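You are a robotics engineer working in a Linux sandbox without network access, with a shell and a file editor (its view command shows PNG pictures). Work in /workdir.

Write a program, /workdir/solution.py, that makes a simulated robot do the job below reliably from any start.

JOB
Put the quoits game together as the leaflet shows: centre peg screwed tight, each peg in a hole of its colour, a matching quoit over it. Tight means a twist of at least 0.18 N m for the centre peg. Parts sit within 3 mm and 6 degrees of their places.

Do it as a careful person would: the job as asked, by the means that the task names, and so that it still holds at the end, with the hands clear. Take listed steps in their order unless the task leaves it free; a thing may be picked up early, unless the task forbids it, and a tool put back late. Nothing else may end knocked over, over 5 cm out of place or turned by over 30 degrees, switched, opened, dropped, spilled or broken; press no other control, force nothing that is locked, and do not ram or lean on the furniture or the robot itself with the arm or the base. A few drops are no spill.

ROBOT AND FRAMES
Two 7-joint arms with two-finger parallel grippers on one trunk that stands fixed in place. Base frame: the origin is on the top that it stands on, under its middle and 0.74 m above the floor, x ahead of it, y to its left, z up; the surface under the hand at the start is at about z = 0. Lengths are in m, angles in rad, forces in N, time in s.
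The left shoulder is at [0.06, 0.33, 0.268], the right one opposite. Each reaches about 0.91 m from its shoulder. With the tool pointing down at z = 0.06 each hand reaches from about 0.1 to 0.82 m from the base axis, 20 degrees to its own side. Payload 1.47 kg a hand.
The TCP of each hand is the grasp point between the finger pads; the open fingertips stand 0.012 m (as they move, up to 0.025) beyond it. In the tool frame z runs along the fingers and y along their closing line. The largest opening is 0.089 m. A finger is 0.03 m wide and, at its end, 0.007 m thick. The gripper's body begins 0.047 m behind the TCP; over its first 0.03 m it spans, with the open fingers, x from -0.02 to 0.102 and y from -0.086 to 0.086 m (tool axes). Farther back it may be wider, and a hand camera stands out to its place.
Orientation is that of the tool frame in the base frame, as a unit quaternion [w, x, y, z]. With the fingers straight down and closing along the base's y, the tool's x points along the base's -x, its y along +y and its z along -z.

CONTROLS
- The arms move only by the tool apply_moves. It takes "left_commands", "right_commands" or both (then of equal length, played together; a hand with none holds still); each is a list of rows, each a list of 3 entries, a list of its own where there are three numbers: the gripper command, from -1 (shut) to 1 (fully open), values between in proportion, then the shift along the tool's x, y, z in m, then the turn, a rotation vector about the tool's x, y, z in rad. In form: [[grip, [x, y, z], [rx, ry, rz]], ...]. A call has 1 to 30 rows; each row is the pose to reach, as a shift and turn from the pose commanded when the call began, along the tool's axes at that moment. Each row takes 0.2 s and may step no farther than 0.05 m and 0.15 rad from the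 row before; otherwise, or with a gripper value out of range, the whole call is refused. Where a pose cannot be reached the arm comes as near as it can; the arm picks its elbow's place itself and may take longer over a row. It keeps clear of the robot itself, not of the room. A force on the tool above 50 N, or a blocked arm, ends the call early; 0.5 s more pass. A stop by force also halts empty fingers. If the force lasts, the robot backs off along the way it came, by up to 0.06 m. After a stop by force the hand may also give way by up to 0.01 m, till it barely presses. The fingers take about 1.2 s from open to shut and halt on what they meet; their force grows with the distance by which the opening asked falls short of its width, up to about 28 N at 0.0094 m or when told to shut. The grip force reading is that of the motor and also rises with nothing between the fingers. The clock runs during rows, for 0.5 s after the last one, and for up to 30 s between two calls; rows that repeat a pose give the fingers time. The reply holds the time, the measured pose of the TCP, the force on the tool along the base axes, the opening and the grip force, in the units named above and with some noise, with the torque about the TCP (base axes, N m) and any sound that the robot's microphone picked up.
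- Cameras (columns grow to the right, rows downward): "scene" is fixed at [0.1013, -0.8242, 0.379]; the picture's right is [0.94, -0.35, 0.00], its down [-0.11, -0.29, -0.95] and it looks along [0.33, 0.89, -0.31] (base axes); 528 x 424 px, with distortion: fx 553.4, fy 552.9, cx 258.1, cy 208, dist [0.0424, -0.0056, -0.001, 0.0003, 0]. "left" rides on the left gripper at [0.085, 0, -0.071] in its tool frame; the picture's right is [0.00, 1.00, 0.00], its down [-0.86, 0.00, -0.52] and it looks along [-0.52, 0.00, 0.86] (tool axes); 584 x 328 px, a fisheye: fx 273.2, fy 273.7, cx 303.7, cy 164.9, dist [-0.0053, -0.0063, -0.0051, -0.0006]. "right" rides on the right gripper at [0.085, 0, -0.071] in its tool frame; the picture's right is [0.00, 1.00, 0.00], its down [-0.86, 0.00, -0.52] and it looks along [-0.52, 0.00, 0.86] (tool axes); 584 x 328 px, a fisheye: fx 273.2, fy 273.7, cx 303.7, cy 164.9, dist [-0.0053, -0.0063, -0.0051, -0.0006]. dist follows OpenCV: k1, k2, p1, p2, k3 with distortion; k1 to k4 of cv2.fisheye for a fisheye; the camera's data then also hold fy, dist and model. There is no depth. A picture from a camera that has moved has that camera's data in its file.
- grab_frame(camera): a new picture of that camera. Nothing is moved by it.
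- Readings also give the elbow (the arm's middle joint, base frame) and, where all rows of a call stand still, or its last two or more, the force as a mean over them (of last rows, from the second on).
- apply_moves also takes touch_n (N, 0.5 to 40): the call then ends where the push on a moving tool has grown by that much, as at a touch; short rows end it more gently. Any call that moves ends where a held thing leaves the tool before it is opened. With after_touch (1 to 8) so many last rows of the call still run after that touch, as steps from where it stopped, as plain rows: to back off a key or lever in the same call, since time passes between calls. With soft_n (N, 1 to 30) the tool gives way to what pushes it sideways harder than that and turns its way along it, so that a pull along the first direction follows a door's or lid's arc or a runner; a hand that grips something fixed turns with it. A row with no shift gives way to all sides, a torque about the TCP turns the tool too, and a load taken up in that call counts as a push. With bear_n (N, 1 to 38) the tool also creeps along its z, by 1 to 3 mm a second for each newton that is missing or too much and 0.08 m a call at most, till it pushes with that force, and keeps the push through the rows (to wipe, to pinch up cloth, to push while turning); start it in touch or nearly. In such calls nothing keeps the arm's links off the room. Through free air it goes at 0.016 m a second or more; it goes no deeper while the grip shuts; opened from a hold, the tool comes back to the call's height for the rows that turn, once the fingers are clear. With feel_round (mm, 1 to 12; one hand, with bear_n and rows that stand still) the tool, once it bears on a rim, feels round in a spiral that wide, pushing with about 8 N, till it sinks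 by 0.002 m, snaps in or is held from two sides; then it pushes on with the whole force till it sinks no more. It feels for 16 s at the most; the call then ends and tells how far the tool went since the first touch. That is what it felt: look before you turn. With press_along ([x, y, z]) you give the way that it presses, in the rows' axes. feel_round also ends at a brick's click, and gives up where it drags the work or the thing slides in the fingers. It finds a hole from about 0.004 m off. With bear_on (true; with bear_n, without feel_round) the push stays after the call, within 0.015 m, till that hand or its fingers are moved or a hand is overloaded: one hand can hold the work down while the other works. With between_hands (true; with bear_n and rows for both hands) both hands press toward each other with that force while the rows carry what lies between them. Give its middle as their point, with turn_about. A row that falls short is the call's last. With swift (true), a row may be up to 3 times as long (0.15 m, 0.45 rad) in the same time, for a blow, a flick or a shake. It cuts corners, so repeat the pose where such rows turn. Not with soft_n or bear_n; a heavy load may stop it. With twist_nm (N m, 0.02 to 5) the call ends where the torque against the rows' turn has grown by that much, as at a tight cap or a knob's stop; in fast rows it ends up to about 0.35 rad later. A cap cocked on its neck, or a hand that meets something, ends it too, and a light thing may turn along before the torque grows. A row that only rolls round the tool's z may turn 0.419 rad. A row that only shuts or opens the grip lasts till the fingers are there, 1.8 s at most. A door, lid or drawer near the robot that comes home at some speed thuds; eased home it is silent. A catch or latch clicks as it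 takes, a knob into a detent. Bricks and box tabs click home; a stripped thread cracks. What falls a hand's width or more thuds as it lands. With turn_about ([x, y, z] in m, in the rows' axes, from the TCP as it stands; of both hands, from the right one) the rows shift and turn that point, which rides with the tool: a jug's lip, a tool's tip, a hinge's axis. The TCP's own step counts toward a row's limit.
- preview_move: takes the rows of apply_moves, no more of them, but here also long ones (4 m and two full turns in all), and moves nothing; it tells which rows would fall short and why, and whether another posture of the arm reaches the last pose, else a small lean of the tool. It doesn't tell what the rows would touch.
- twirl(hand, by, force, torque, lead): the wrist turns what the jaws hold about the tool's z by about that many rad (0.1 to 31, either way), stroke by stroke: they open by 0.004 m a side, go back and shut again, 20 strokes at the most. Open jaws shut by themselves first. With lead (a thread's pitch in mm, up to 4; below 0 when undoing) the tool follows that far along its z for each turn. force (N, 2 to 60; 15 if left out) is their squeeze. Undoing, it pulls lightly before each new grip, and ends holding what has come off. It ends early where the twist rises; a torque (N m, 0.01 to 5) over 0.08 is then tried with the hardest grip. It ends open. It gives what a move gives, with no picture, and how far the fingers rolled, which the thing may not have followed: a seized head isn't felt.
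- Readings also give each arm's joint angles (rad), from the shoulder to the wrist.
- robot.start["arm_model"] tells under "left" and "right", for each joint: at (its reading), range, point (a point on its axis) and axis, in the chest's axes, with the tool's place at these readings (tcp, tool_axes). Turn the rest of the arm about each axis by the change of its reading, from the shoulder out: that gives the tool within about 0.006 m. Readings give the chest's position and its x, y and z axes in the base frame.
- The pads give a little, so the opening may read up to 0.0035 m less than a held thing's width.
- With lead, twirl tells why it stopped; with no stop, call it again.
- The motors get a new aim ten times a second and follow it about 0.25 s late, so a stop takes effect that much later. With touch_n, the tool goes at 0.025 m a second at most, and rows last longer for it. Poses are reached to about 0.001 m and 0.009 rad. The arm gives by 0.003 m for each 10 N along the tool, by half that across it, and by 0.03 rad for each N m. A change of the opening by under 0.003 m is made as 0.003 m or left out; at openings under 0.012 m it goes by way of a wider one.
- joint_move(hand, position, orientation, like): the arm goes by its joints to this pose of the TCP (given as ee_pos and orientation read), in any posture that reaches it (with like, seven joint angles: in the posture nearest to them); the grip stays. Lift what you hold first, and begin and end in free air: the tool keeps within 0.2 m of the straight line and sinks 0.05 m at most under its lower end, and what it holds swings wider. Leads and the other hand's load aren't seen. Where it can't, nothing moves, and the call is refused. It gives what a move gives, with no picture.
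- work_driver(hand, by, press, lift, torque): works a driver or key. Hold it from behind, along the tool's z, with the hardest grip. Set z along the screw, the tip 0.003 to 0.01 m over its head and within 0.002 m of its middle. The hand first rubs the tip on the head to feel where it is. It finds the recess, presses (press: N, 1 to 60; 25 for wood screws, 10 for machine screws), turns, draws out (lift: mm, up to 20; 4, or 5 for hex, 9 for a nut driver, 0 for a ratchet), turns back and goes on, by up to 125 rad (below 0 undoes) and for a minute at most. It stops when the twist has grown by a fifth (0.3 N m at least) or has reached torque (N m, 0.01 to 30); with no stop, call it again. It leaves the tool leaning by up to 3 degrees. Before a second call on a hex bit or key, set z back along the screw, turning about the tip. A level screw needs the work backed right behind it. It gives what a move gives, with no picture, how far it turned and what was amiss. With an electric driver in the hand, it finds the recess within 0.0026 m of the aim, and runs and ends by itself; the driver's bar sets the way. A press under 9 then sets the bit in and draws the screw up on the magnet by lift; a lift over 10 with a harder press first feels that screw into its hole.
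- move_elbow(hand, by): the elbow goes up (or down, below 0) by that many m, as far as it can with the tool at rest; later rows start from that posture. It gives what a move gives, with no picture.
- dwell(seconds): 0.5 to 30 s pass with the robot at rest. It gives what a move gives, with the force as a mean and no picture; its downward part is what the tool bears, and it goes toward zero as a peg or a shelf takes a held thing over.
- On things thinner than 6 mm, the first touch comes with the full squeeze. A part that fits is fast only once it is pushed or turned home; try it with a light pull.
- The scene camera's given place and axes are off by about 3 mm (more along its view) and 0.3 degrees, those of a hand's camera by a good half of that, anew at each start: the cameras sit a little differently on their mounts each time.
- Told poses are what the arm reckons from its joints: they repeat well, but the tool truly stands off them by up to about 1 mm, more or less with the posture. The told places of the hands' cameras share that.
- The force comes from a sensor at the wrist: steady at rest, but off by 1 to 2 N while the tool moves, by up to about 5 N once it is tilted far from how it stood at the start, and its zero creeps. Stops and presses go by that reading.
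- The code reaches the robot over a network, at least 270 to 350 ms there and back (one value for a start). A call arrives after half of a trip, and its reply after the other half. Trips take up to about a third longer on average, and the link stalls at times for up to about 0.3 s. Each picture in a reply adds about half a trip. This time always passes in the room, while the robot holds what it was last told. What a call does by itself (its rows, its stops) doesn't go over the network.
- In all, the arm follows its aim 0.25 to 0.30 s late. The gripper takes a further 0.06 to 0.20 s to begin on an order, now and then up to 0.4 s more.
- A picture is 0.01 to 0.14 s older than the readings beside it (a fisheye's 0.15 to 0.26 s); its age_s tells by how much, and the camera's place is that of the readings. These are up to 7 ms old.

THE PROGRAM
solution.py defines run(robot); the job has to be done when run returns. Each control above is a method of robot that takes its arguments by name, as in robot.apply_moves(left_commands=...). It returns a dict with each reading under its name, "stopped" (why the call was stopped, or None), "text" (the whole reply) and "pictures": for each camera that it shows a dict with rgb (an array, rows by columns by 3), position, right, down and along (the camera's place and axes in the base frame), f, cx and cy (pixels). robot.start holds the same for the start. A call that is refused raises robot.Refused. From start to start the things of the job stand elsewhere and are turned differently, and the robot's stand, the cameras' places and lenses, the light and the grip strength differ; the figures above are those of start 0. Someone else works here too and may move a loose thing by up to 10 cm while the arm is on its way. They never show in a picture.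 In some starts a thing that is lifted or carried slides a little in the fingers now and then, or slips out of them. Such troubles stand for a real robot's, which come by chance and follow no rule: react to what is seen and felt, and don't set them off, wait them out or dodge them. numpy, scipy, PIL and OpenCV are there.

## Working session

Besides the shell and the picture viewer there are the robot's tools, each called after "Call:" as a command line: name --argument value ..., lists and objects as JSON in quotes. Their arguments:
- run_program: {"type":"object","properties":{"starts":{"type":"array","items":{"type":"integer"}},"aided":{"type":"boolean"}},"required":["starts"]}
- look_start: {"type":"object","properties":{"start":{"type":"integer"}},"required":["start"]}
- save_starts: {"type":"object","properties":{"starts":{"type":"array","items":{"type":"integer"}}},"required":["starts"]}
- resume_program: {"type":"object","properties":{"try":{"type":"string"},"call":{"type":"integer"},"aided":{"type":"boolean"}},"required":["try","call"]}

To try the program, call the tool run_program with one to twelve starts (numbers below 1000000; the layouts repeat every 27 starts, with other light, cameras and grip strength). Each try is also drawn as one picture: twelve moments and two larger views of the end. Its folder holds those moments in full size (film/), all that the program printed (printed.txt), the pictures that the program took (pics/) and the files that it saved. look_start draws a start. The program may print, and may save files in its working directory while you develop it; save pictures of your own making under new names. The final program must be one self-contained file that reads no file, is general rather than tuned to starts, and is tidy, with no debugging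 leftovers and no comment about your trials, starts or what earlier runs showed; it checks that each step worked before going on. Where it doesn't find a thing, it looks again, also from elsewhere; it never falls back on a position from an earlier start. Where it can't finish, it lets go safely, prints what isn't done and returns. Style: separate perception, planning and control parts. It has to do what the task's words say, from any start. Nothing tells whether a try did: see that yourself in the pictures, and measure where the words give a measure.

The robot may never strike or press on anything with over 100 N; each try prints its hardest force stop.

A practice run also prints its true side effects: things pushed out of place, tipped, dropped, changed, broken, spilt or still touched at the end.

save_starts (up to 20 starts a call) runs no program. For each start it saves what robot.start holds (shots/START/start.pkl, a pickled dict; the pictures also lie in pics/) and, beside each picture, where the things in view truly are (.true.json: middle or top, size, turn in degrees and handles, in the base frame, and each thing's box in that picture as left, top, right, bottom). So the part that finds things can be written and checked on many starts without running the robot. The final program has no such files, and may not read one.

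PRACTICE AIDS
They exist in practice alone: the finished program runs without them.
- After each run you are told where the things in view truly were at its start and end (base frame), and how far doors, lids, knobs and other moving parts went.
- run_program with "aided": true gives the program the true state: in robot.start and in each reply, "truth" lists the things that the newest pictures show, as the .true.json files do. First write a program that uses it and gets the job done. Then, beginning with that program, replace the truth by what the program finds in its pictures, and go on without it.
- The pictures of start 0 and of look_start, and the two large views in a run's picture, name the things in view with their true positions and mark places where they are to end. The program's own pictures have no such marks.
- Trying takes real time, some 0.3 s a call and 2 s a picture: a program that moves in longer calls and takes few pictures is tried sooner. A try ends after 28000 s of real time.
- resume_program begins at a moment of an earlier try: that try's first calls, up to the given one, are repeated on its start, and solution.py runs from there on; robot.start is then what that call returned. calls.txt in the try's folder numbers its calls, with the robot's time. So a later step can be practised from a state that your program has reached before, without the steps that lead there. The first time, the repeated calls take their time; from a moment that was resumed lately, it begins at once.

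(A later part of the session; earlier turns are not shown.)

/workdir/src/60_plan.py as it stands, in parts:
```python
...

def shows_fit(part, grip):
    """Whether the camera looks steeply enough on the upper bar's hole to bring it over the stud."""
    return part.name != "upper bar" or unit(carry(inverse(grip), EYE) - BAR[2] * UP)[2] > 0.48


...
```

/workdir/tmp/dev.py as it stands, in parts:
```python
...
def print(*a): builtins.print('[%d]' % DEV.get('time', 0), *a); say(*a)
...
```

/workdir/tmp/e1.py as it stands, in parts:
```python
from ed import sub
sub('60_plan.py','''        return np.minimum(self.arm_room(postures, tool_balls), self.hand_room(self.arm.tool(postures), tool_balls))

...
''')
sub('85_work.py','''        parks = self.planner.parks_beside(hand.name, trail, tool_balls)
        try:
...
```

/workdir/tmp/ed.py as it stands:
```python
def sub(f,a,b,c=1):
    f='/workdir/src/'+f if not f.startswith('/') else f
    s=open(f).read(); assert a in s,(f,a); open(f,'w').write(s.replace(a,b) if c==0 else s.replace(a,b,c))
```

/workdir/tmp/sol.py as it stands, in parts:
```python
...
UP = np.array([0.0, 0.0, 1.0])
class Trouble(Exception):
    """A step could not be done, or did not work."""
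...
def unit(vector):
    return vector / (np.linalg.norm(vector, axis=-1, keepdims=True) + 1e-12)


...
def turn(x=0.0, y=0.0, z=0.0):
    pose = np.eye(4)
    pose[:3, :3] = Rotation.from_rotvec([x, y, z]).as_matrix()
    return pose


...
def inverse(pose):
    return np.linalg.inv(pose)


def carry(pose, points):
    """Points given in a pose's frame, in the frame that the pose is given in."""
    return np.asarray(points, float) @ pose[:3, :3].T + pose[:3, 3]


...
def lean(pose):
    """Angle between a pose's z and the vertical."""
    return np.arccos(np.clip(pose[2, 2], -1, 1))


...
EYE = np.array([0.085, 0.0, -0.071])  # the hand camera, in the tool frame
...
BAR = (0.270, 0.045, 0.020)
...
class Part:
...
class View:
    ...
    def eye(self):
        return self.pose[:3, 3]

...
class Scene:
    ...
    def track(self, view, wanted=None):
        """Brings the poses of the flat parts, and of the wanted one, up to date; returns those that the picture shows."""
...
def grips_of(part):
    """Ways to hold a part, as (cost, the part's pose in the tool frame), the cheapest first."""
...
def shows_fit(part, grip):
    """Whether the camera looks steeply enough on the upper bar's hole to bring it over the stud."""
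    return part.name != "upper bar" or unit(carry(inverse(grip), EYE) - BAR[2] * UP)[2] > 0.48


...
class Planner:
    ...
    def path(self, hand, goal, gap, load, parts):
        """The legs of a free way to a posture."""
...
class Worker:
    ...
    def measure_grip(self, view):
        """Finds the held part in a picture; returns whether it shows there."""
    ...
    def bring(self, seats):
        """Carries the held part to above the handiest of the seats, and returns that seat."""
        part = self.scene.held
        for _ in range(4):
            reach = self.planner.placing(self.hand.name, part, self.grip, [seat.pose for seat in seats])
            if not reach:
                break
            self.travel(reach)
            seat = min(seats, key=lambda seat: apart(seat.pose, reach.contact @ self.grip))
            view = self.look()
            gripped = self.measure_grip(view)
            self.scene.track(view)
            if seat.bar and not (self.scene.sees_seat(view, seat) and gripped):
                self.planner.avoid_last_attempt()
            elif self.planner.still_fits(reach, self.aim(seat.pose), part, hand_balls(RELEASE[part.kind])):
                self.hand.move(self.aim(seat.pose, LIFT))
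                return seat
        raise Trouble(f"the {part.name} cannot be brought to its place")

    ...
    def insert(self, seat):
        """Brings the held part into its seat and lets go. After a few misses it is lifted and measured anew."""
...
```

```bash
cd /workdir; grep -n "red quoit" runs/019_start54/diag.txt | cut -c1-170; awk 'NR>=150 && NR<=217' runs/019_start54/diag.txt | grep -v "  q \[" | cut -c1-150; cat tmp/q3.py
```

```text
167:[ 640 p55 c289] TAKE red quoit right cost 2.9 at [ 0.456 -0.016  0.01 ] tilt 50 q [ 1.3  0.6 -0.4  1.7 -0.4  1.5  2.4]
182:[ 684 p60 c310]   seated red quoit 0.86 off [-1.6, 0.2] lean 0.0 [-0.1,-0.6,0.0]
199:[ 739 p65 c335] TAKE red quoit right cost 3.5 at [ 0.17  -0.074  0.01 ] tilt 50 q [ 0.1  0.4  0.9  2.1  0.2  1.5 -2.6]
214:[ 798 p70 c364]   seated red quoit 0.74 off [1.7, 0.1] lean 0.0 [0.0,1.7,0.0]
302:[ 911 p87 c428]   seated red quoit 0.76 off [1.3, -0.8] lean 0.0 [0.0,0.9,0.0]
306:[ 917 p88 c431]   seated red quoit 0.70 off [-1.2, 0.4] lean 0.0 [0.1,0.1,0.0]
[ 607 p50 c269]   track 
[ 607 p50 c269]   seat True [-1.3,-0.5,0.0]y0.2 [630.6, -454.9]
[ 614 p51 c272]   in hand 0.60 moved [-0.0, -0.1, 0.0] [0.9,-1.3,-1.1]t1/0.3
[ 614 p51 c272]   seat True [-1.1,-1.2,0.0]y0.4 [630.6, -455.1]
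[ 622 p51 c276]    touch True [0.8, 1.5, -0.9] F [-0.3, 1.3, 0.5]
[ 622 p52 c277]   in hand 0.45 moved [-0.0, -0.2, 0.0] [0.6,-1.8,-2.0]t5/0.5
[ 622 p52 c277]   seat True [-1.1,-1.1,-0.0]y0.2 [630.4, -455.3]
[ 628 p52 c280]    touch True [0.4, 1.0, 0.4] F [-0.5, 1.7, 0.6]
[ 628 p53 c281]   in hand 0.43 moved [0.0, 0.1, 0.0] [0.8,-2.2,-3.0]t5/0.4
[ 628 p53 c281]   seat True [-1.3,-1.1,-0.0]y0.3 [630.2, -455.2]
[ 635 p53 c285]    touch True [0.4, -0.2, -0.3] F [-0.6, 1.3, 0.3]
[ 635 p54 c286]   in hand 0.49 moved [-0.0, -0.2, 0.0] [0.7,-1.5,-2.0]t5/0.3
[ 635 p54 c286]   seat True [-1.0,-1.3,0.0]y0.3 [630.5, -455.4]
[ 635 p54 c286]   let go at [630.7, -455.6, 20.0] F [-0.6, 1.3, 0.3]
[ 640 p55 c289]   seat True [-0.9,-0.7,0.0]y0.1 [631.0, -455.2]
[ 640 p55 c289]   seated blue quoit 0.76 off [-1.4, 1.3] lean 0.0 [-0.4,0.0,0.0]
[ 640 p55 c289] TAKE red quoit right cost 2.9 at [ 0.456 -0.016  0.01 ] tilt 50 q [ 1.3  0.6 -0.4  1.7 -0.4  1.5  2.4]
[ 651 p56 c293]   track rq[-0.8,-1.2,0.0] bq[3.8,2.6,0.0] rq[-0.2,0.0,0.0]
[ 663 p56 c297]   took True 0.0128 20.8
[ 663 p56 c297]  BRING [[0.557, -0.322], [0.497, -0.529]]
[ 665 p57 c299]   in hand 0.60 moved [-0.0, -0.2, 0.0] [0.3,-1.8,-1.0]t1/0.1
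[ 665 p57 c299]   track ub[0.3,-0.1,0.0]y0.4 bq[1.8,-1.8,0.0]
[ 665 p57 c299]   seat True [0.4,0.1,0.0]y0.1 [558.0, -321.0]
[ 672 p58 c302]   in hand 0.50 moved [0.0, 0.4, 0.0] [0.9,-0.5,-0.4]t1/0.3
[ 672 p58 c302]   seat True [-0.1,-0.5,0.0]y-0.0 [557.6, -322.1]
[ 679 p58 c306]    touch True [-0.3, 0.6, 0.0] F [-0.6, 1.7, 1.3]
[ 679 p59 c307]   in hand 0.45 moved [-0.0, -0.6, 0.0] [0.4,-1.2,-1.0]t1/0.3
[ 679 p59 c307]   seat True [-0.2,-0.5,0.0]y-0.2 [557.8, -322.2]
[ 679 p59 c307]   let go at [557.4, -322.1, 20.0] F [-0.6, 1.7, 1.3]
[ 684 p60 c310]   seat True [0.7,0.5,0.0]y-0.0 [558.5, -320.7]
[ 684 p60 c310]   seated red quoit 0.86 off [-1.6, 0.2] lean 0.0 [-0.1,-0.6,0.0]
[ 684 p60 c310] TAKE blue quoit left cost 3.2 at [ 0.228 -0.277  0.01 ] tilt 50 q [ 0.7  0.7  0.4  1.5  0.6  1.3 -2.1]
[ 706 p61 c318]   track rq[-0.2,1.4,0.0] bq[0.2,0.5,0.0]
[ 717 p61 c322]   took True 0.0145 21.1
[ 717 p61 c322]  BRING [[0.425, -0.395]]
[ 722 p62 c326]   in hand 0.60 moved [0.7, 2.6, 0.0] [0.5,-0.4,-0.0]t1/0.2
[ 722 p62 c326]   track 
[ 722 p62 c326]   seat True [1.0,1.2,0.0]y0.3 [425.0, -394.7]
[ 729 p63 c329]   in hand 0.66 moved [-0.1, -0.5, 0.0] [-0.3,-0.0,-1.1]t1/0.4
[ 729 p63 c329]   seat True [0.1,1.2,0.0]y0.3 [424.5, -394.7]
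[ 734 p63 c331]    touch True [0.5, 0.2, -0.2] F [0.4, 2.3, 2.1]
[ 734 p64 c332]   in hand 0.58 moved [-0.0, -0.1, 0.0] [-0.0,-0.5,-1.0]t2/0.3
[ 734 p64 c332]   seat True [0.0,0.8,0.0]y0.4 [424.4, -395.3]
[ 734 p64 c332]   let go at [425.0, -394.5, 20.0] F [0.4, 2.3, 2.1]
[ 739 p65 c335]   seat True [0.1,0.6,-0.0]y0.4 [424.1, -395.3]
[ 739 p65 c335]   seated blue quoit 0.79 off [2.0, 1.0] lean 0.0 [1.1,0.8,-0.0]
[ 739 p65 c335] TAKE red quoit right cost 3.5 at [ 0.17  -0.074  0.01 ] tilt 50 q [ 0.1  0.4  0.9  2.1  0.2  1.5 -2.6]
[ 764 p66 c346]   track rq[-0.3,0.3,0.0]
[ 776 p66 c350]   took True 0.0139 20.4
[ 776 p66 c350]  BRING [[0.498, -0.528]]
[ 782 p67 c355]   in hand 0.53 moved [0.1, -0.4, 0.0] [0.3,1.5,0.3]t1/0.2
[ 782 p67 c355]   track ub[-0.7,0.7,0.0]y0.6
[ 782 p67 c355]   seat True [-1.0,0.3,0.0]y0.1 [497.4, -528.6]
[ 789 p68 c358]   in hand 0.54 moved [0.1, -0.3, 0.0] [0.1,1.3,-0.6]t1/0.5
[ 789 p68 c358]   seat True [-1.0,0.6,0.0]y-0.1 [497.2, -527.8]
[ 794 p68 c360]    touch True [0.5, -0.3, 0.1] F [0.1, -1.0, 0.3]
[ 794 p69 c361]   in hand 0.44 moved [-0.1, 0.4, 0.0] [-0.3,2.3,-1.0]t1/0.2
[ 794 p69 c361]   seat True [-1.1,0.8,0.0]y-0.0 [497.2, -527.6]
[ 794 p69 c361]   let go at [497.7, -527.7, 20.0] F [0.1, -1.0, 0.3]
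[ 798 p70 c364]   seat True [-1.2,-0.5,0.0]y0.2 [497.4, -529.4]
[ 798 p70 c364]   seated red quoit 0.74 off [1.7, 0.1] lean 0.0 [0.0,1.7,0.0]
[ 798 p70 c364] VERIFY 8
[ 798 p70 c364]  LOOK AT [ 0.42 -0.4   0.02]
[ 803 p71 c367]   track ub[-0.7,0.6,0.0]y0.5
from c6 import *
import glob,os
rows=[]
for d in sorted(glob.glob('/workdir/runs/01[68]_start*')):
    run=os.path.basename(d)
    if not os.path.exists(d+'/log.pkl'): continue
    L=load(run)
    for n,e in L.items():
        if n<20 or any(p[3] for p in e['parts']) or sum(p[4] for p in e['parts'])<8: continue
        v=viewof(e); sc=scene_of(e)
        for seat in sc.seats[7:]:
            if not seat.part: continue
            slant=np.arccos(unit(v.eye-seat.pose[:3,3])[2])
            if slant>0.3: continue
            near=[t for t in e['truth'] if np.hypot(*(np.array(t['centre'][:2])-seat.pose[:2,3]))<.02]
            q=[t for t in near if t['name']==seat.name]; p=[t for t in near if t['name']==seat.name.replace('quoit','peg')]
            if not(q and p): continue
            true=np.subtract(q[0]['centre'],p[0]['centre'])[:2]
            sc.track(v); ok=sc.measure_seat(v,seat); s,f=sc.find_seated(v,seat)
            off=(f.pose-seat.pose)[:2,3]
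            R=v.pose[:2,:2]
            rows.append((*true*1e3,*off*1e3,s,ok,slant,v.eye[2],*(R.T@(off-true)*1e3),*(R.T@(seat.pose[:2,3]-p[0]['centre'][:2])*1e3)))
            if np.hypot(*off)>.0022 or np.hypot(*true)>.0024: print(run,n,seat.name,'true %.1f meas %.1f'%(np.hypot(*true)*1e3,np.hypot(*off)*1e3),'s %.2f'%s,ok,'slant %.2f'%slant)
A=np.array(rows); print(len(A),'true sd',A[:,:2].std(0).round(2),'err cam mean',A[:,8:10].mean(0).round(2),'sd',A[:,8:10].std(0).round(2))
print('slope',(A[:,:2]*A[:,2:4]).sum()/(A[:,2:4]**2).sum())
np.save('q3.npy',A)
```

```bash
cd /workdir/tmp; cat > e2.py <<'EOF'
from ed import sub
sub('85_work.py','''            gripped = self.measure_grip(view)
            self.scene.track(view)
''','''            gripped = self.measure_grip(view)
            if seat.bar and not shows_fit(part, self.grip):
                raise Trouble(f"the {part.name} has swung round in the fingers")
            self.scene.track(view)
''')
EOF
python3 e2.py; cd ..; ./build.sh; python3 - <<'EOF'
import sys; sys.path.insert(0,'/workdir/tmp')
from sol import *
p=Part('bar','blue',np.eye(4))
for c,g in grips_of(p):
    print(round(c,1), np.degrees(np.pi-lean(inverse(g))).round(), [round(float(unit(carry(inverse(turn(y=a)@g), EYE) - BAR[2] * UP)[2]),2) for a in (-.45,-.2,0,.2,.45)])
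EOF
(python3 tmp/kin.py $(seq 0 13) > tmp/k1.txt 2>&1 &) ; timeout 570 python3 tmp/kin.py $(seq 14 26) > tmp/k2.txt 2>&1; cat tmp/k1.txt tmp/k2.txt | cut -c1-220
```

```text
0 0.0 [1.0, 0.97, 0.89, 0.74, 0.46]
0.4 22.0 [0.94, 0.99, 1.0, 0.97, 0.87]
0.6 0.0 [0.76, 0.63, 0.51, 0.38, 0.21]
0.8 22.0 [0.92, 0.77, 0.58, 0.31, -0.09]
1.0 22.0 [0.93, 0.84, 0.75, 0.64, 0.49]
1.2 40.0 [0.83, 0.92, 0.97, 1.0, 0.99]
1.4 22.0 [0.56, 0.41, 0.28, 0.14, -0.04]
1.5 0.0 [0.97, 1.0, 0.98, 0.9, 0.65]
1.8 40.0 [1.0, 0.95, 0.89, 0.81, 0.69]
1.9 22.0 [0.87, 0.95, 0.98, 1.0, 0.97]
2.1 0.0 [0.68, 0.55, 0.44, 0.33, 0.18]
2.3 22.0 [0.99, 0.92, 0.76, 0.47, -0.14]
2.5 22.0 [0.85, 0.76, 0.66, 0.56, 0.43]
2.7 40.0 [0.75, 0.84, 0.91, 0.96, 1.0]
2.9 22.0 [0.49, 0.36, 0.24, 0.12, -0.03]
3.3 40.0 [0.96, 0.89, 0.81, 0.73, 0.61]
0 cpu 43 legs 80 travel 65 parks [78, 78] site [ 0.52 -0.4 ] lb:r0* ub:r0 cp:r35* cp:r0 bp:r0 rp:r0 rp:r18 bp:r18 rq:r50 bq:r50 rq:r50 bq:r50 ok
1 cpu 32 legs 56 travel 49 parks [78, 78] site [0.5  0.57] lb:l0* ub:l22 cp:l45* cp:l0 bp:l0 rp:l0 rp:l0 bp:l0 bq:l50 rq:l50 rq:l50 bq:l50 ok
2 cpu 27 legs 77 travel 73 parks [78, 25] site [0.27 0.02] lb:r0* ub:l0 cp:r45* cp:l0 bp:l0 rp:l0 bp:l0 rp:l0 bq:r50 rq:r50 rq:r50 bq:l50 ok
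3 cpu 46 legs 76 travel 68 parks [78, 78] site [0.22 0.05] ub:l0* lb:l0* ub:r0 cp:r45* cp:l0 rp:l0 bp:l0 rp:r0 bp:r0 rq:r50 bq:r50 rq:r50 bq:r50 ok
4 cpu 35 legs 77 travel 68 parks [78, 78] site [ 0.35 -0.07] lb:l0* ub:r0 cp:l35* cp:l45* cp:l0 rp:l0 bp:l0 bp:r0 rp:l0 bq:r50 rq:r50 bq:r50 rq:l50 ok
5 cpu 35 legs 61 travel 52 parks [78, 25] site [0.52 0.6 ] lb:l0* ub:l0 cp:l45* cp:l0 bp:l0 rp:l0 rp:l0 bp:l0 rq:l50 bq:l50 bq:l50 rq:l50 ok
6 cpu 31 legs 63 travel 53 parks [78, 78] site [ 0.42 -0.03] lb:r0* ub:l22 cp:l45* cp:l0 bp:l0 rp:l0 bp:l0 rp:l0 rq:l50 bq:l50 bq:r50 rq:r50 ok
7 cpu 32 legs 60 travel 54 parks [78, 78] site [0.42 0.67] lb:l22* ub:l22 cp:l45* cp:l0 bp:l0 rp:l0 rp:l18 bp:l18 bq:l50 rq:l50 rq:l50 bq:l50 ok
8 cpu 26 legs 80 travel 64 parks [25, 78] site [0.3  0.12] lb:r0* ub:l22 cp:l35* cp:l0 bp:r0 bp:r0 rp:l0 rp:r0 rq:r50 bq:r50 rq:r50 bq:r50 ok
9 cpu 30 legs 61 travel 66 parks [78, 25] site [ 0.32 -0.02] lb:l0* ub:l22 cp:l45* cp:l0 rp:l0 bp:l0 rp:l0 bp:l0 bq:l50 rq:l50 bq:r50 rq:r50 ok
10 cpu 50 legs 91 travel 83 parks [78, 21] site [ 0.22 -0.03] lb:r0* ub:l22 cp:l45* cp:l0 bp:l0 rp:l0 rp:l0 bp:l0 rq:r50 bq:r50 bq:l50 rq:l50 ok
11 cpu 17 legs 71 travel 55 parks [9, 78] site [ 0.55 -0.15] lb:r0* ub:l0 cp:r45* cp:r0 bp:r0 bp:r0 rp:l0 rp:r0 rq:l50 bq:l50 rq:r50 bq:r50 ok
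12 cpu 29 legs 71 travel 59 parks [78, 23] site [ 0.27 -0.  ] rq:r50* lb:r0* ub:l22 cp:l45* cp:l0 bp:l0 rp:l0 bp:l0 rp:l0 bq:l50 bq:l50 rq:r50 rq:l50 ok
14 cpu 35 legs 59 travel 54 parks [78, 78] site [0.12 0.77] lb:l0* ub:l40 cp:l55* cp:l0 bp:l0 rp:l0 rp:l0 bp:l0 bq:l50 bq:l50 rq:l50 rq:l50 ok
15 cpu 46 legs 74 travel 72 parks [58, 58] site [0.37 0.62] lb:l22* ub:l22 cp:r0* cp:l0 bp:l18 rp:l18 rp:l18 bp:l18 rq:l50 rq:l50 bq:l50 bq:l50 ok
16 cpu 34 legs 68 travel 58 parks [53, 78] site [0.35 0.15] ub:r22* lb:r22* ub:r22 cp:l45* cp:l0 bp:r0 rp:r18 bp:r18 rp:r18 bq:l50 rq:l50 bq:l50 rq:l50 ok
17 cpu 38 legs 72 travel 66 parks [78, 25] site [ 0.27 -0.17] lb:l0* ub:l22 cp:l35* cp:l0 bp:l0 rp:l0 bp:l0 rp:l0 rq:l50 bq:l50 rq:l50 bq:r50 ok
18 cpu 24 legs 61 travel 41 parks [78, 25] site [0.47 0.22] lb:r0* ub:l0 cp:l45* cp:l0 bp:l0 rp:l0 rp:l0 bp:l0 rq:r50 bq:l50 rq:r50 bq:r50 ok
19 cpu 32 legs 63 travel 52 parks [78, 78] site [0.4  0.08] lb:l0* ub:l0 cp:l45* cp:l0 rp:l0 rp:l0 bp:l0 bp:r0 rq:r50 bq:r50 rq:r50 bq:r50 ok
20 cpu 27 legs 59 travel 58 parks [78, 23] site [0.45 0.25] lb:r0* ub:l0 cp:l0* cp:l0 rp:l0 bp:l0 rp:l0 bp:l0 rq:r50 bq:l50 bq:l50 rq:l50 ok
21 cpu 33 legs 77 travel 73 parks [78, 78] site [0.3  0.02] rq:r50* ub:r0 cp:l45* cp:l0 bp:l0 bp:r0 rp:l0 rp:l0 rq:r50 bq:r50 rq:r50 bq:l50 ok
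22 cpu 39 legs 84 travel 65 parks [78, 78] site [ 0.32 -0.05] rq:l50* lb:l22* ub:l22 cp:r45* cp:r0 bp:l0 rp:l0 rp:l0 bp:l0 rq:l50 bq:l50 bq:r50 rq:l50 ok
23 cpu 42 legs 67 travel 56 parks [78, 78] site [0.35 0.02] bq:r50* lb:r0* ub:l22 cp:l0* cp:l0 bp:l0 rp:l0 rp:l0 bp:l0 rq:l50 bq:l50 bq:l50 rq:r50 ok
24 cpu 27 legs 58 travel 53 parks [78, 25] site [ 0.27 -0.  ] lb:r0* ub:l0 cp:l45* cp:l0 rp:l0 bp:l0 rp:l0 bp:l0 bq:r50 rq:r50 rq:r50 bq:l50 ok
25 cpu 33 legs 74 travel 62 parks [78, 78] site [ 0.32 -0.03] rq:r50* lb:r0* ub:l0 cp:r45* cp:r0 bp:r0 rp:r0 rp:r18 bp:l0 bq:l50 rq:l50 bq:l50 rq:l50 ok
26 cpu 38 legs 78 travel 62 parks [78, 78] site [0.3  0.07] lb:r0* ub:l22 cp:r45* cp:r0 bp:l0 rp:l0 rp:l0 bp:l0 bq:l50 rq:l50 bq:r50 rq:r50 ok
{('Space', True): [328, 8.872982298999883], ('CarryingSpace', True): [160, 11.060969113000102]}
```

```bash
cd /workdir/tmp; tail -2 k1.txt | cut -c1-200; cat > e3.py <<'EOF'
from ed import sub
sub('60_plan.py','''def shows_fit(part, grip):
    """Whether the camera looks steeply enough on the upper bar's hole to bring it over the stud."""
    return part.name != "upper bar" or unit(carry(inverse(grip), EYE) - BAR[2] * UP)[2] > 0.48
''','''def shows_fit(part, grip, steepness=0.48):
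    """Whether the camera looks steeply enough on the upper bar's hole to bring it over the stud."""
    return part.name != "upper bar" or unit(carry(inverse(grip), EYE) - BAR[2] * UP)[2] > steepness
''')
sub('85_work.py','not shows_fit(part, self.grip):','not shows_fit(part, self.grip, 0.36):')
EOF
python3 e3.py; cd ..; ./build.sh dev
```

```text
11 cpu 17 legs 71 travel 55 parks [9, 78] site [ 0.55 -0.15] lb:r0* ub:l0 cp:r45* cp:r0 bp:r0 bp:r0 rp:l0 rp:r0 rq:l50 bq:l50 rq:r50 bq:r50 ok
12 cpu 29 legs 71 travel 59 parks [78, 23] site [ 0.27 -0.  ] rq:r50* lb:r0* ub:l22 cp:l45* cp:l0 bp:l0 rp:l0 bp:l0 rp:l0 bq:l50 bq:l50 rq:r50 rq:l50 ok
```

Call:
run_program --starts '[83,84,86,89,90,92,93,95,96,97,99,100]' --aided true

```text
start 83: the program ran to its end; ended at 809 s after 396 calls; force stops 0; side effects: none; picture: runs/022_start83/film.png
truly, at the start (base frame, m): lower bar middle [0.302, 0.098, 0.016], turned -53.0 degrees; upper bar middle [0.413, 0.556, 0.01], turned 27.0 degrees; blue peg middle [0.612, 0.514, 0.055], turned -144.0 degrees; blue quoit middle [0.383, 0.208, 0.007], turned 22.0 degrees; red peg middle [0.572, 0.484, 0.055], turned -144.0 degrees; red quoit middle [0.106, 0.102, 0.007], turned 167.0 degrees; red peg middle [0.532, 0.455, 0.055], turned -144.0 degrees; red quoit middle [0.323, 0.349, 0.007], turned -116.0 degrees; blue peg middle [0.492, 0.425, 0.055], turned -144.0 degrees; blue quoit middle [0.132, -0.147, 0.007], turned -120.0 degrees; centre peg middle [0.529, 0.285, 0.014], turned -165.0 degrees; leaflet middle [0.617, -0.01, 0.133], turned -138.0 degrees; peg holder middle [0.552, 0.47, 0.011], turned -144.0 degrees
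truly, at the end (base frame, m): lower bar middle [0.276, 0.025, 0.016], turned -75.0 degrees; upper bar middle [0.276, 0.025, 0.01], turned -164.0 degrees; blue peg middle [0.38, 0.054, 0.053], turned 162.0 degrees; blue quoit middle [0.379, 0.054, 0.027], turned 151.0 degrees; red peg middle [0.247, 0.129, 0.053], turned 147.0 degrees; red quoit middle [0.248, 0.128, 0.027], turned 139.0 degrees; red peg middle [0.304, -0.079, 0.053], turned 147.0 degrees; red quoit middle [0.304, -0.078, 0.027], turned -121.0 degrees; blue peg middle [0.172, -0.004, 0.053], turned 133.0 degrees; blue quoit middle [0.172, -0.004, 0.027], turned 134.0 degrees; centre peg middle [0.276, 0.025, 0.079], turned 140.0 degrees; leaflet middle [0.617, -0.01, 0.133], turned -138.0 degrees
[737] Trouble: the blue quoit does not sit right
[803] JUDGE 1.0 1.4 0.0 1.0 twist 0.23
[809] The quoits game is put together.

start 84: the program ran to its end; ended at 863 s after 404 calls; force stops 0; side effects: none; picture: runs/022_start84/film.png
truly, at the start (base frame, m): lower bar middle [0.309, -0.275, 0.016], turned -93.0 degrees; upper bar middle [0.199, -0.119, 0.01], turned -90.0 degrees; blue peg middle [0.399, 0.123, 0.055], turned -70.0 degrees; blue quoit middle [0.183, -0.378, 0.007], turned -99.0 degrees; red peg middle [0.416, 0.076, 0.055], turned -70.0 degrees; red quoit middle [0.144, -0.647, 0.007], turned 0.0 degrees; red peg middle [0.433, 0.029, 0.055], turned -70.0 degrees; red quoit middle [0.418, -0.469, 0.007], turned -145.0 degrees; blue peg middle [0.449, -0.018, 0.055], turned -70.0 degrees; blue quoit middle [0.382, -0.661, 0.007], turned 150.0 degrees; centre peg middle [0.429, -0.176, 0.014], turned 141.0 degrees; peg holder middle [0.424, 0.052,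 0.011], turned -70.0 degrees
truly, at the end (base frame, m): lower bar middle [0.227, 0.047, 0.016], turned 71.0 degrees; upper bar middle [0.227, 0.047, 0.01], turned 161.0 degrees; blue peg middle [0.125, 0.082, 0.053], turned -49.0 degrees; blue quoit middle [0.126, 0.081, 0.027], turned 4.0 degrees; red peg middle [0.192, -0.056, 0.053], turned -110.0 degrees; red quoit middle [0.192, -0.057, 0.027], turned 133.0 degrees; red peg middle [0.262, 0.149, 0.053], turned -49.0 degrees; red quoit middle [0.263, 0.149, 0.027], turned 154.0 degrees; blue peg middle [0.329, 0.012, 0.053], turned -81.0 degrees; blue quoit middle [0.327, 0.013, 0.027], turned -123.0 degrees; centre peg middle [0.227, 0.047, 0.079], turned 60.0 degrees
[134] Trouble: the upper bar has swung round in the fingers
[856] JUDGE 1.0 1.0 1.4 2.2 twist 0.28
[862] The quoits game is put together.

start 86: the program ran to its end; ended at 743 s after 358 calls; force stops 0; side effects: none; picture: runs/022_start86/film.png
truly, at the start (base frame, m): lower bar middle [0.433, 0.06, 0.016], turned -142.0 degrees; upper bar middle [0.398, 0.423, 0.01], turned 80.0 degrees; blue peg middle [0.494, 0.315, 0.055], turned -121.0 degrees; blue quoit middle [0.212, 0.247, 0.007], turned 15.0 degrees; red peg middle [0.468, 0.272, 0.055], turned -121.0 degrees; red quoit middle [-0.119, 0.072, 0.007], turned 10.0 degrees; red peg middle [0.443, 0.229, 0.055], turned -121.0 degrees; red quoit middle [0.204, -0.034, 0.007], turned 105.0 degrees; blue peg middle [0.417, 0.186, 0.055], turned -121.0 degrees; blue quoit middle [0.264, 0.088, 0.007], turned -116.0 degrees; centre peg middle [0.694, 0.325, 0.014], turned 133.0 degrees; leaflet middle [0.583, -0.037, 0.133], turned -131.0 degrees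; peg holder middle [0.455, 0.25, 0.011], turned -121.0 degrees
truly, at the end (base frame, m): lower bar middle [0.492, 0.531, 0.016], turned -136.0 degrees; upper bar middle [0.492, 0.531, 0.01], turned 134.0 degrees; blue peg middle [0.567, 0.453, 0.053], turned -109.0 degrees; blue quoit middle [0.566, 0.454, 0.027], turned 61.0 degrees; red peg middle [0.415, 0.455, 0.053], turned -136.0 degrees; red quoit middle [0.416, 0.455, 0.027], turned 177.0 degrees; red peg middle [0.569, 0.606, 0.053], turned -76.0 degrees; red quoit middle [0.568, 0.605, 0.027], turned -120.0 degrees; blue peg middle [0.416, 0.608, 0.053], turned -92.0 degrees; blue quoit middle [0.416, 0.608, 0.027], turned -33.0 degrees; centre peg middle [0.492, 0.531, 0.079], turned 81.0 degrees
[737] JUDGE 1.4 1.0 1.4 0.0 twist 0.26
[742] The quoits game is put together.

start 89: the program ran to its end; ended at 692 s after 345 calls; force stops 0; side effects: none; picture: runs/022_start89/film.png
truly, at the start (base frame, m): lower bar middle [0.305, -0.079, 0.016], turned 31.0 degrees; upper bar middle [-0.052, -0.135, 0.01], turned -47.0 degrees; blue peg middle [0.068, 0.077, 0.055], turned -45.0 degrees; blue quoit middle [0.393, -0.391, 0.007], turned -33.0 degrees; red peg middle [0.104, 0.042, 0.055], turned -45.0 degrees; red quoit middle [0.584, -0.533, 0.007], turned -172.0 degrees; red peg middle [0.139, 0.007, 0.055], turned -45.0 degrees; red quoit middle [0.343, -0.261, 0.007], turned 171.0 degrees; blue peg middle [0.175, -0.028, 0.055], turned -45.0 degrees; blue quoit middle [0.718, -0.419, 0.007], turned 76.0 degrees; centre peg middle [0.164, -0.185, 0.014], turned -41.0 degrees; leaflet middle [0.608, -0.005, 0.133], turned -47.0 degrees; peg holder middle [0.122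, 0.024, 0.011], turned -45.0 degrees
truly, at the end (base frame, m): lower bar middle [0.302, 0.135, 0.016], turned 38.0 degrees; upper bar middle [0.302, 0.135, 0.01], turned -52.0 degrees; blue peg middle [0.368, 0.05, 0.053], turned -86.0 degrees; blue quoit middle [0.234, 0.219, 0.027], turned -128.0 degrees; red peg middle [0.216, 0.069, 0.053], turned 18.0 degrees; red quoit middle [0.218, 0.07, 0.027], turned -106.0 degrees; red peg middle [0.387, 0.201, 0.053], turned 20.0 degrees; red quoit middle [0.386, 0.2, 0.027], turned -100.0 degrees; blue peg middle [0.235, 0.22, 0.053], turned -56.0 degrees; blue quoit middle [0.37, 0.049, 0.027], turned 159.0 degrees; centre peg middle [0.302, 0.135, 0.079], turned 16.0 degrees
[686] JUDGE 2.2 1.4 2.2 1.4 twist 0.29
[692] The quoits game is put together.

start 90: the program ran to its end; ended at 690 s after 332 calls; force stops 0; side effects: none; picture: runs/022_start90/film.png
truly, at the start (base frame, m): lower bar middle [0.43, 0.142, 0.016], turned -126.0 degrees; upper bar middle [0.291, 0.436, 0.01], turned 77.0 degrees; blue peg middle [0.6, 0.439, 0.055], turned -131.0 degrees; blue quoit middle [0.249, 0.179, 0.007], turned -30.0 degrees; red peg middle [0.567, 0.402, 0.055], turned -131.0 degrees; red quoit middle [0.1, 0.125, 0.007], turned -118.0 degrees; red peg middle [0.534, 0.364, 0.055], turned -131.0 degrees; red quoit middle [0.411, 0.27, 0.007], turned 48.0 degrees; blue peg middle [0.501, 0.326, 0.055], turned -131.0 degrees; blue quoit middle [0.166, -0.171, 0.007], turned -123.0 degrees; centre peg middle [0.733, 0.448, 0.014], turned 110.0 degrees; leaflet middle [0.649, 0.053, 0.133], turned -140.0 degrees; peg holder middle [0.55, 0.383, 0.011], turned -131.0 degrees
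truly, at the end (base frame, m): lower bar middle [0.511, 0.613, 0.016], turned 70.0 degrees; upper bar middle [0.51, 0.613, 0.01], turned -20.0 degrees; blue peg middle [0.612, 0.576, 0.053], turned -127.0 degrees; blue quoit middle [0.613, 0.576, 0.027], turned -99.0 degrees; red peg middle [0.473, 0.512, 0.053], turned -114.0 degrees; red quoit middle [0.475, 0.513, 0.027], turned -140.0 degrees; red peg middle [0.549, 0.714, 0.053], turned -96.0 degrees; red quoit middle [0.548, 0.714, 0.027], turned 132.0 degrees; blue peg middle [0.409, 0.651, 0.053], turned -96.0 degrees; blue quoit middle [0.409, 0.651, 0.027], turned -9.0 degrees; centre peg middle [0.511, 0.613, 0.079], turned 105.0 degrees
[686] JUDGE 1.0 2.2 1.0 0.0 twist 0.25
[689] The quoits game is put together.

start 92: the program ran to its end; ended at 731 s after 362 calls; force stops 0; side effects: none; picture: runs/022_start92/film.png
truly, at the start (base frame, m): lower bar middle [0.623, -0.196, 0.016], turned 135.0 degrees; upper bar middle [0.264, -0.129, 0.01], turned -169.0 degrees; blue peg middle [0.21, 0.034, 0.055], turned -7.0 degrees; blue quoit middle [0.797, 0.094, 0.007], turned -81.0 degrees; red peg middle [0.26, 0.028, 0.055], turned -7.0 degrees; red quoit middle [0.88, -0.206, 0.007], turned 178.0 degrees; red peg middle [0.31, 0.022, 0.055], turned -7.0 degrees; red quoit middle [0.639, 0.046, 0.007], turned -98.0 degrees; blue peg middle [0.359, 0.016, 0.055], turned -7.0 degrees; blue quoit middle [0.874, -0.076, 0.007], turned 142.0 degrees; centre peg middle [0.319, 0.17, 0.014], turned -162.0 degrees; peg holder middle [0.285, 0.025, 0.011], turned -7.0 degrees; leaflet middle [0.553, 0.335, 0.133], turned 2.0 degrees
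truly, at the end (base frame, m): lower bar middle [0.551, -0.151, 0.016], turned 121.0 degrees; upper bar middle [0.551, -0.151, 0.01], turned -149.0 degrees; blue peg middle [0.458, -0.206, 0.053], turned -54.0 degrees; blue quoit middle [0.458, -0.208, 0.027], turned -80.0 degrees; red peg middle [0.496, -0.058, 0.053], turned -31.0 degrees; red quoit middle [0.606, -0.244, 0.027], turned -43.0 degrees; red peg middle [0.606, -0.243, 0.053], turned -46.0 degrees; red quoit middle [0.496, -0.059, 0.027], turned -117.0 degrees; blue peg middle [0.644, -0.095, 0.053], turned -19.0 degrees; blue quoit middle [0.644, -0.096, 0.027], turned -142.0 degrees; centre peg middle [0.551, -0.151, 0.079], turned -44.0 degrees
[502] Trouble: the right arm was stopped in row 6 (right hand): the held thing left the tool; the commanded pose is now the measured one
[502] Trouble: the red quoit slipped out of the fingers
[724] JUDGE 1.0 1.0 1.0 2.0 twist 0.41
[730] The quoits game is put together.

start 93: the program ran to its end; ended at 766 s after 364 calls; force stops 0; side effects: none; picture: runs/022_start93/film.png
truly, at the start (base frame, m): lower bar middle [0.278, 0.279, 0.016], turned 131.0 degrees; upper bar middle [0.348, 0.442, 0.01], turned -43.0 degrees; blue peg middle [0.675, 0.466, 0.055], turned -145.0 degrees; blue quoit middle [0.498, 0.163, 0.007], turned 24.0 degrees; red peg middle [0.635, 0.437, 0.055], turned -145.0 degrees; red quoit middle [0.083, 0.085, 0.007], turned -20.0 degrees; red peg middle [0.594, 0.408, 0.055], turned -145.0 degrees; red quoit middle [0.234, 0.028, 0.007], turned 173.0 degrees; blue peg middle [0.553, 0.379, 0.055], turned -145.0 degrees; blue quoit middle [0.105, -0.136, 0.007], turned -126.0 degrees; centre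 peg middle [0.567, 0.522, 0.014], turned -145.0 degrees; leaflet middle [0.586, -0.022, 0.133], turned -129.0 degrees; peg holder middle [0.614, 0.422, 0.011], turned -145.0 degrees
truly, at the end (base frame, m): lower bar middle [0.28, -0.005, 0.016], turned 110.0 degrees; upper bar middle [0.28, -0.005, 0.01], turned 20.0 degrees; blue peg middle [0.178, -0.042, 0.053], turned 136.0 degrees; blue quoit middle [0.38, 0.032, 0.027], turned -26.0 degrees; red peg middle [0.244, 0.096, 0.053], turned 166.0 degrees; red quoit middle [0.245, 0.097, 0.027], turned -56.0 degrees; red peg middle [0.316, -0.108, 0.053], turned 153.0 degrees; red quoit middle [0.317, -0.109, 0.027], turned 167.0 degrees; blue peg middle [0.381, 0.031, 0.053], turned 166.0 degrees; blue quoit middle [0.179, -0.043, 0.027], turned 120.0 degrees; centre peg middle [0.28, -0.005, 0.079], turned -10.0 degrees; leaflet middle [0.586, -0.022, 0.133], turned -129.0 degrees
[762] JUDGE 1.4 1.4 1.4 1.4 twist 0.33
[766] The quoits game is put together.

start 95: the program ran to its end; ended at 867 s after 422 calls; force stops 0; side effects: none; picture: runs/022_start95/film.png
truly, at the start (base frame, m): lower bar middle [0.381, 0.281, 0.016], turned 29.0 degrees; upper bar middle [0.1, 0.461, 0.01], turned 163.0 degrees; blue peg middle [0.304, 0.585, 0.055], turned -90.0 degrees; blue quoit middle [0.426, 0.078, 0.007], turned -2.0 degrees; red peg middle [0.304, 0.535, 0.055], turned -90.0 degrees; red quoit middle [0.119, -0.102, 0.007], turned 103.0 degrees; red peg middle [0.304, 0.485, 0.055], turned -90.0 degrees; red quoit middle [0.173, 0.1, 0.007], turned -105.0 degrees; blue peg middle [0.304, 0.435, 0.055], turned -90.0 degrees; blue quoit middle [0.387, -0.205, 0.007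], turned 136.0 degrees; centre peg middle [0.27, 0.675, 0.014], turned 0.0 degrees; peg holder middle [0.304, 0.51, 0.011], turned -90.0 degrees; leaflet middle [0.649, 0.342, 0.133], turned -94.0 degrees
truly, at the end (base frame, m): lower bar middle [0.377, 0.024, 0.016], turned 31.0 degrees; upper bar middle [0.377, 0.024, 0.01], turned -59.0 degrees; blue peg middle [0.322, 0.116, 0.053], turned -177.0 degrees; blue quoit middle [0.431, -0.07, 0.027], turned -8.0 degrees; red peg middle [0.47, 0.079, 0.053], turned -163.0 degrees; red quoit middle [0.469, 0.079, 0.027], turned -152.0 degrees; red peg middle [0.284, -0.032, 0.053], turned -178.0 degrees; red quoit middle [0.283, -0.032, 0.027], turned -153.0 degrees; blue peg middle [0.433, -0.068, 0.053], turned -164.0 degrees; blue quoit middle [0.321, 0.117, 0.027], turned 125.0 degrees; centre peg middle [0.377, 0.024, 0.079], turned -53.0 degrees
[634] Trouble: the blue quoit cannot be brought to its place
[768] Trouble: the red peg does not sit right
[773] Trouble: the red peg is not where it was seen
[782] Trouble: the red peg is not where it was seen
[792] Trouble: the red peg is not where it was seen
[803] Trouble: the red peg is not where it was seen
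[813] Trouble: the red peg is not where it was seen
[833] Trouble: the red peg is not where it was seen
[846] Trouble: the red peg is not where it was seen
[866] Trouble: the red peg is not where it was seen
[866] CAPPED

start 96: the program ran to its end; ended at 715 s after 343 calls; force stops 0; side effects: none; picture: runs/022_start96/film.png
truly, at the start (base frame, m): lower bar middle [0.207, 0.186, 0.016], turned -101.0 degrees; upper bar middle [-0.084, 0.38, 0.01], turned -98.0 degrees; blue peg middle [0.153, 0.529, 0.055], turned -69.0 degrees; blue quoit middle [0.067, 0.116, 0.007], turned 161.0 degrees; red peg middle [0.171, 0.482, 0.055], turned -69.0 degrees; red peg middle [0.188, 0.436, 0.055], turned -69.0 degrees; red quoit middle [0.258, -0.11, 0.007], turned -92.0 degrees; blue peg middle [0.206, 0.389, 0.055], turned -69.0 degrees; blue quoit middle [0.12, -0.033, 0.007], turned -78.0 degrees; centre peg middle [0.323, 0.231, 0.014], turned 108.0 degrees; leaflet middle [0.5, 0.194, 0.133], turned -92.0 degrees; peg holder middle [0.18, 0.459, 0.011], turned -69.0 degrees
truly, at the end (base frame, m): lower bar middle [0.376, 0.624, 0.016], turned 62.0 degrees; upper bar middle [0.376, 0.624, 0.01], turned 152.0 degrees; blue peg middle [0.281, 0.676, 0.053], turned -87.0 degrees; blue quoit middle [0.281, 0.676, 0.027], turned -45.0 degrees; red peg middle [0.325, 0.529, 0.053], turned -133.0 degrees; red quoit middle [0.324, 0.53, 0.027], turned -74.0 degrees; red peg middle [0.428, 0.719, 0.053], turned -72.0 degrees; red quoit middle [0.426, 0.72, 0.027], turned 29.0 degrees; blue peg middle [0.47, 0.573, 0.053], turned -43.0 degrees; blue quoit middle [0.47, 0.574, 0.027], turned 27.0 degrees; centre peg middle [0.376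, 0.624, 0.079], turned -100.0 degrees
[710] JUDGE 1.4 2.2 0.0 1.0 twist 0.31
[714] The quoits game is put together.

start 97: the program ran to its end; ended at 767 s after 367 calls; force stops 0; side effects: none; picture: runs/022_start97/film.png
truly, at the start (base frame, m): lower bar middle [0.193, 0.368, 0.016], turned 144.0 degrees; upper bar middle [0.374, 0.166, 0.01], turned 61.0 degrees; blue peg middle [0.025, 0.167, 0.055], turned 35.0 degrees; blue quoit middle [0.496, 0.404, 0.007], turned -43.0 degrees; red peg middle [0.066, 0.196, 0.055], turned 35.0 degrees; red quoit middle [0.599, 0.559, 0.007], turned -3.0 degrees; red peg middle [0.107, 0.225, 0.055], turned 35.0 degrees; red quoit middle [0.288, 0.536, 0.007], turned 29.0 degrees; blue peg middle [0.147, 0.254, 0.055], turned 35.0 degrees; blue quoit middle [0.473, 0.633, 0.007], turned -40.0 degrees; centre peg middle [0.233, 0.016, 0.014], turned -87.0 degrees; leaflet middle [0.087, 0.645, 0.133], turned 46.0 degrees
truly, at the end (base frame, m): lower bar middle [0.362, 0.138, 0.016], turned 179.0 degrees; upper bar middle [0.362, 0.138, 0.01], turned 90.0 degrees; blue peg middle [0.363, 0.03, 0.053], turned 12.0 degrees; blue quoit middle [0.363, 0.029, 0.027], turned -83.0 degrees; red peg middle [0.47, 0.137, 0.053], turned 25.0 degrees; red quoit middle [0.471, 0.137, 0.027], turned -35.0 degrees; red peg middle [0.254, 0.139, 0.053], turned 87.0 degrees; red quoit middle [0.255, 0.138, 0.027], turned -25.0 degrees; blue peg middle [0.361, 0.246, 0.053], turned -4.0 degrees; blue quoit middle [0.362, 0.246, 0.027], turned 35.0 degrees; centre peg middle [0.362, 0.138, 0.079], turned -37.0 degrees
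[759] JUDGE 1.4 1.0 1.0 1.0 twist 0.28
[766] The quoits game is put together.

start 99: the program ran to its end; ended at 998 s after 489 calls; force stops 0; side effects: none; picture: runs/022_start99/film.png
truly, at the start (base frame, m): lower bar middle [0.397, 0.231, 0.016], turned 42.0 degrees; upper bar middle [0.38, 0.479, 0.01], turned 61.0 degrees; blue peg middle [0.691, 0.413, 0.055], turned -156.0 degrees; blue quoit middle [0.258, 0.251, 0.007], turned 152.0 degrees; red peg middle [0.645, 0.393, 0.055], turned -156.0 degrees; red quoit middle [0.173, 0.136, 0.007], turned 33.0 degrees; red peg middle [0.599, 0.373, 0.055], turned -156.0 degrees; red quoit middle [0.408, 0.074, 0.007], turned 123.0 degrees; blue peg middle [0.553, 0.353, 0.055], turned -156.0 degrees; blue quoit middle [0.194, -0.071, 0.007], turned 33.0 degrees; centre peg middle [0.622, 0.584, 0.014], turned -144.0 degrees; leaflet middle [0.581, -0.051, 0.133], turned -135.0 degrees; peg holder middle [0.622, 0.383, 0.011], turned -156.0 degrees
truly, at the end (base frame, m): lower bar middle [0.498, 0.218, 0.016], turned 9.0 degrees; upper bar middle [0.497, 0.218, 0.01], turned 99.0 degrees; blue peg middle [0.577, 0.136, 0.017], turned -57.0 degrees; blue quoit middle [0.514, 0.111, 0.032], turned 124.0 degrees; red peg middle [0.439, 0.212, 0.04], turned -17.0 degrees; red quoit middle [0.39, 0.201, 0.027], turned 156.0 degrees; red peg middle [0.591, 0.321, 0.009], turned 99.0 degrees; red quoit middle [0.604, 0.234, 0.027], turned 121.0 degrees; blue peg middle [0.514, 0.111, 0.053], turned 41.0 degrees; blue quoit middle [0.481, 0.322, 0.027], turned 100.0 degrees; centre peg middle [0.498, 0.218, 0.079], turned 49.0 degrees; peg holder middle [0.621, 0.383, 0.011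], turned -156.0 degrees; leaflet middle [0.581, -0.051, 0.133], turned -135.0 degrees
[42] Trouble: the right arm was stopped (right hand): the held thing left the tool; the commanded pose is now the measured one
[42] Trouble: the lower bar slipped out of the fingers
[53] Trouble: the lower bar is not where it was seen
[736] Trouble: the blue quoit does not sit right
[870] Trouble: not seen in place: red peg, blue peg
[894] MOVED red peg [-31.8, 6.0, -0.0] [-0.9,0.2,-0.0]t90/90.0
[977] Trouble: no hand can bring the red peg to its place
[980] Trouble: no hand can bring the red peg to its place
[984] Trouble: no hand can bring the red peg to its place
[988] Trouble: no hand can bring the red peg to its place
[990] Trouble: no hand can bring the red peg to its place
[997] Trouble: no hand can bring the red peg to its place
[997] CAPPED

start 100: the program ran to its end; ended at 697 s after 324 calls; force stops 0; side effects: none; picture: runs/022_start100/film.png
truly, at the start (base frame, m): lower bar middle [0.367, -0.294, 0.016], turned 2.0 degrees; upper bar middle [0.092, -0.165, 0.01], turned 13.0 degrees; blue peg middle [0.251, 0.074, 0.055], turned -119.0 degrees; blue quoit middle [0.115, -0.455, 0.007], turned 7.0 degrees; red peg middle [0.227, 0.031, 0.055], turned -119.0 degrees; red quoit middle [0.059, -0.583, 0.007], turned -165.0 degrees; red peg middle [0.203, -0.013, 0.055], turned -119.0 degrees; red quoit middle [0.381, -0.474, 0.007], turned 29.0 degrees; blue peg middle [0.178, -0.057, 0.055], turned -119.0 degrees; blue quoit middle [0.474, -0.707, 0.007], turned -116.0 degrees; centre peg middle [0.408, -0.178, 0.014], turned 76.0 degrees; peg holder middle [0.215, 0.009, 0.011], turned -119.0 degrees; leaflet middle [0.629, -0.27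, 0.133], turned -90.0 degrees
truly, at the end (base frame, m): lower bar middle [0.229, -0.734, 0.016], turned 0.0 degrees; upper bar middle [0.229, -0.734, 0.01], turned -89.0 degrees; blue peg middle [0.227, -0.626, 0.053], turned 122.0 degrees; blue quoit middle [0.226, -0.627, 0.027], turned -50.0 degrees; red peg middle [0.338, -0.733, 0.053], turned 133.0 degrees; red quoit middle [0.121, -0.735, 0.027], turned -162.0 degrees; red peg middle [0.121, -0.735, 0.053], turned 101.0 degrees; red quoit middle [0.337, -0.733, 0.027], turned -2.0 degrees; blue peg middle [0.232, -0.842, 0.053], turned 115.0 degrees; blue quoit middle [0.232, -0.843, 0.027], turned -132.0 degrees; centre peg middle [0.229, -0.734, 0.079], turned -47.0 degrees
[692] JUDGE 1.0 0.0 1.0 1.4 twist 0.36
[696] The quoits game is put together.
```

```bash
cd /workdir; grep -n -B22 -A22 "red peg does not sit right" runs/022_start95/diag.txt | cut -c1-160
```

```text
205-[ 729 p69 c342]   track 
206-[ 729 p69 c342]   seat True [-0.4,0.4,-0.0]y-0.2 [283.8, -30.9]
207-[ 731 p69 c343]   q [ 1.6  0.3 -0.3  2.  -0.5  1.5  2.5]
208-[ 736 p70 c345]   in hand 0.50 moved [-0.6, 1.0, 0.0] [0.2,0.5,-1.4]t2/0.4
209-[ 736 p70 c345]   seat True [-0.2,0.3,0.0]y0.1 [284.6, -31.3]
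210-[ 740 p70 c347]    touch True [0.6, 0.8, -0.8] F [0.2, 0.4, -0.6]
211-[ 740 p71 c348]   in hand 0.60 moved [0.1, -0.2, 0.0] [0.4,0.4,-1.0]t1/0.2
212-[ 740 p71 c348]   seat True [-0.5,0.1,0.0]y0.1 [284.3, -31.4]
213-[ 747 p71 c352]    touch True [-0.3, 0.4, 0.4] F [0.5, 0.7, -0.3]
214-[ 747 p72 c353]   in hand 0.55 moved [0.1, -0.2, 0.0] [1.1,-0.3,-1.0]t1/0.3
215-[ 747 p72 c353]   seat True [-0.6,-0.1,0.0]y0.0 [284.1, -31.6]
216-[ 747 p72 c353]   let go at [284.1, -31.3, 20.0] F [0.5, 0.7, -0.3]
217-[ 751 p73 c356]   seat True [-0.2,0.3,0.0]y0.0 [284.2, -31.4]
218-[ 751 p73 c356]   seated red quoit 0.81 off [-0.7, 0.4] lean 0.0 [0.5,1.0,0.0]
219-[ 751 p73 c356] VERIFY 8
220-[ 751 p73 c356]  LOOK AT [ 0.43 -0.07  0.02]
221-[ 766 p73 c362]    JM off [-0.48  0.    0.48 -0.01 -0.    0.01  0.  ] [ 0.21 -0.   -0.03  1.95  0.14  0.78 -0.31]
222-[ 769 p74 c364]   track lb[2.3,-3.0,0.0]y2.6
223-[ 769 p74 c364]   seat True [2.2,-3.1,0.0]y2.7 [469.1, 80.7]
224-[ 769 p74 c364]   seated red peg 0.86 off [-0.1, 0.0] lean 0.1 [-1.1,1.8,-0.0]
225-[ 769 p74 c364]   seat True [2.0,-2.9,0.0]y2.6 [289.1, -38.6]
226-[ 769 p74 c364]   seated red peg 0.69 off [-0.1, 0.3] lean 7.0 [1.3,-1.7,-0.4]t0/7.0
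227:[ 769 p74 c364] Trouble: the red peg does not sit right
228-[ 769 p74 c364] TAKE red peg left cost 0.4 at [ 0.289 -0.038  0.053] tilt 0 q [ 1.  -0.1  0.   2.2 -0.   1.  -0.2]
229-[ 773 p75 c367]   track lb[-0.9,1.2,-0.0]y-0.2 ub[-0.9,1.2,0.0]y0.1
230-[ 773 p75 c367] Trouble: the red peg is not where it was seen
231-[ 777 p76 c369]  LOOK AT [ 0.29 -0.04  0.  ]
232-[ 779 p77 c371]   stock 2 missing []
233-[ 779 p77 c371] TAKE red peg left cost 0.5 at [ 0.283 -0.03   0.053] tilt 0 q [ 1.  -0.1  0.   2.3 -0.   1.   0.5]
234-[ 783 p78 c374]   track lb[-1.2,0.4,-0.0]y-0.2
235-[ 783 p78 c374] Trouble: the red peg is not where it was seen
236-[ 786 p79 c376]  LOOK AT [ 0.28 -0.03  0.  ]
237-[ 789 p80 c378]   stock 2 missing []
238-[ 789 p80 c378] TAKE red peg left cost 0.5 at [ 0.282 -0.03   0.053] tilt 0 q [ 1.  -0.1 -0.   2.3 -0.   1.   1. ]
239-[ 793 p81 c381]   track 
240-[ 793 p81 c381] Trouble: the red peg is not where it was seen
241-[ 796 p82 c383]  LOOK AT [ 0.28 -0.03  0.  ]
242-[ 798 p83 c385]   stock 2 missing []
243-[ 798 p83 c385] TAKE red peg left cost 0.6 at [ 0.282 -0.032  0.053] tilt 0 q [ 1.  -0.1  0.   2.3 -0.   1.  -0.8]
244-[ 804 p84 c388]   track lb[0.0,0.8,0.0]y-0.2 ub[0.0,0.8,-0.0]y0.1
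245-[ 804 p84 c388] Trouble: the red peg is not where it was seen
246-[ 807 p85 c390]  LOOK AT [ 0.28 -0.03  0.  ]
247-[ 809 p86 c392]   stock 2 missing []
248-[ 809 p86 c392] TAKE red peg left cost 0.6 at [ 0.285 -0.03   0.053] tilt 0 q [ 1.  -0.1 -0.   2.3 -0.   1.  -1.3]
249-[ 813 p87 c395]   track lb[-0.4,0.6,0.0]y-0.1 ub[-0.4,0.6,0.0]y0.0
```

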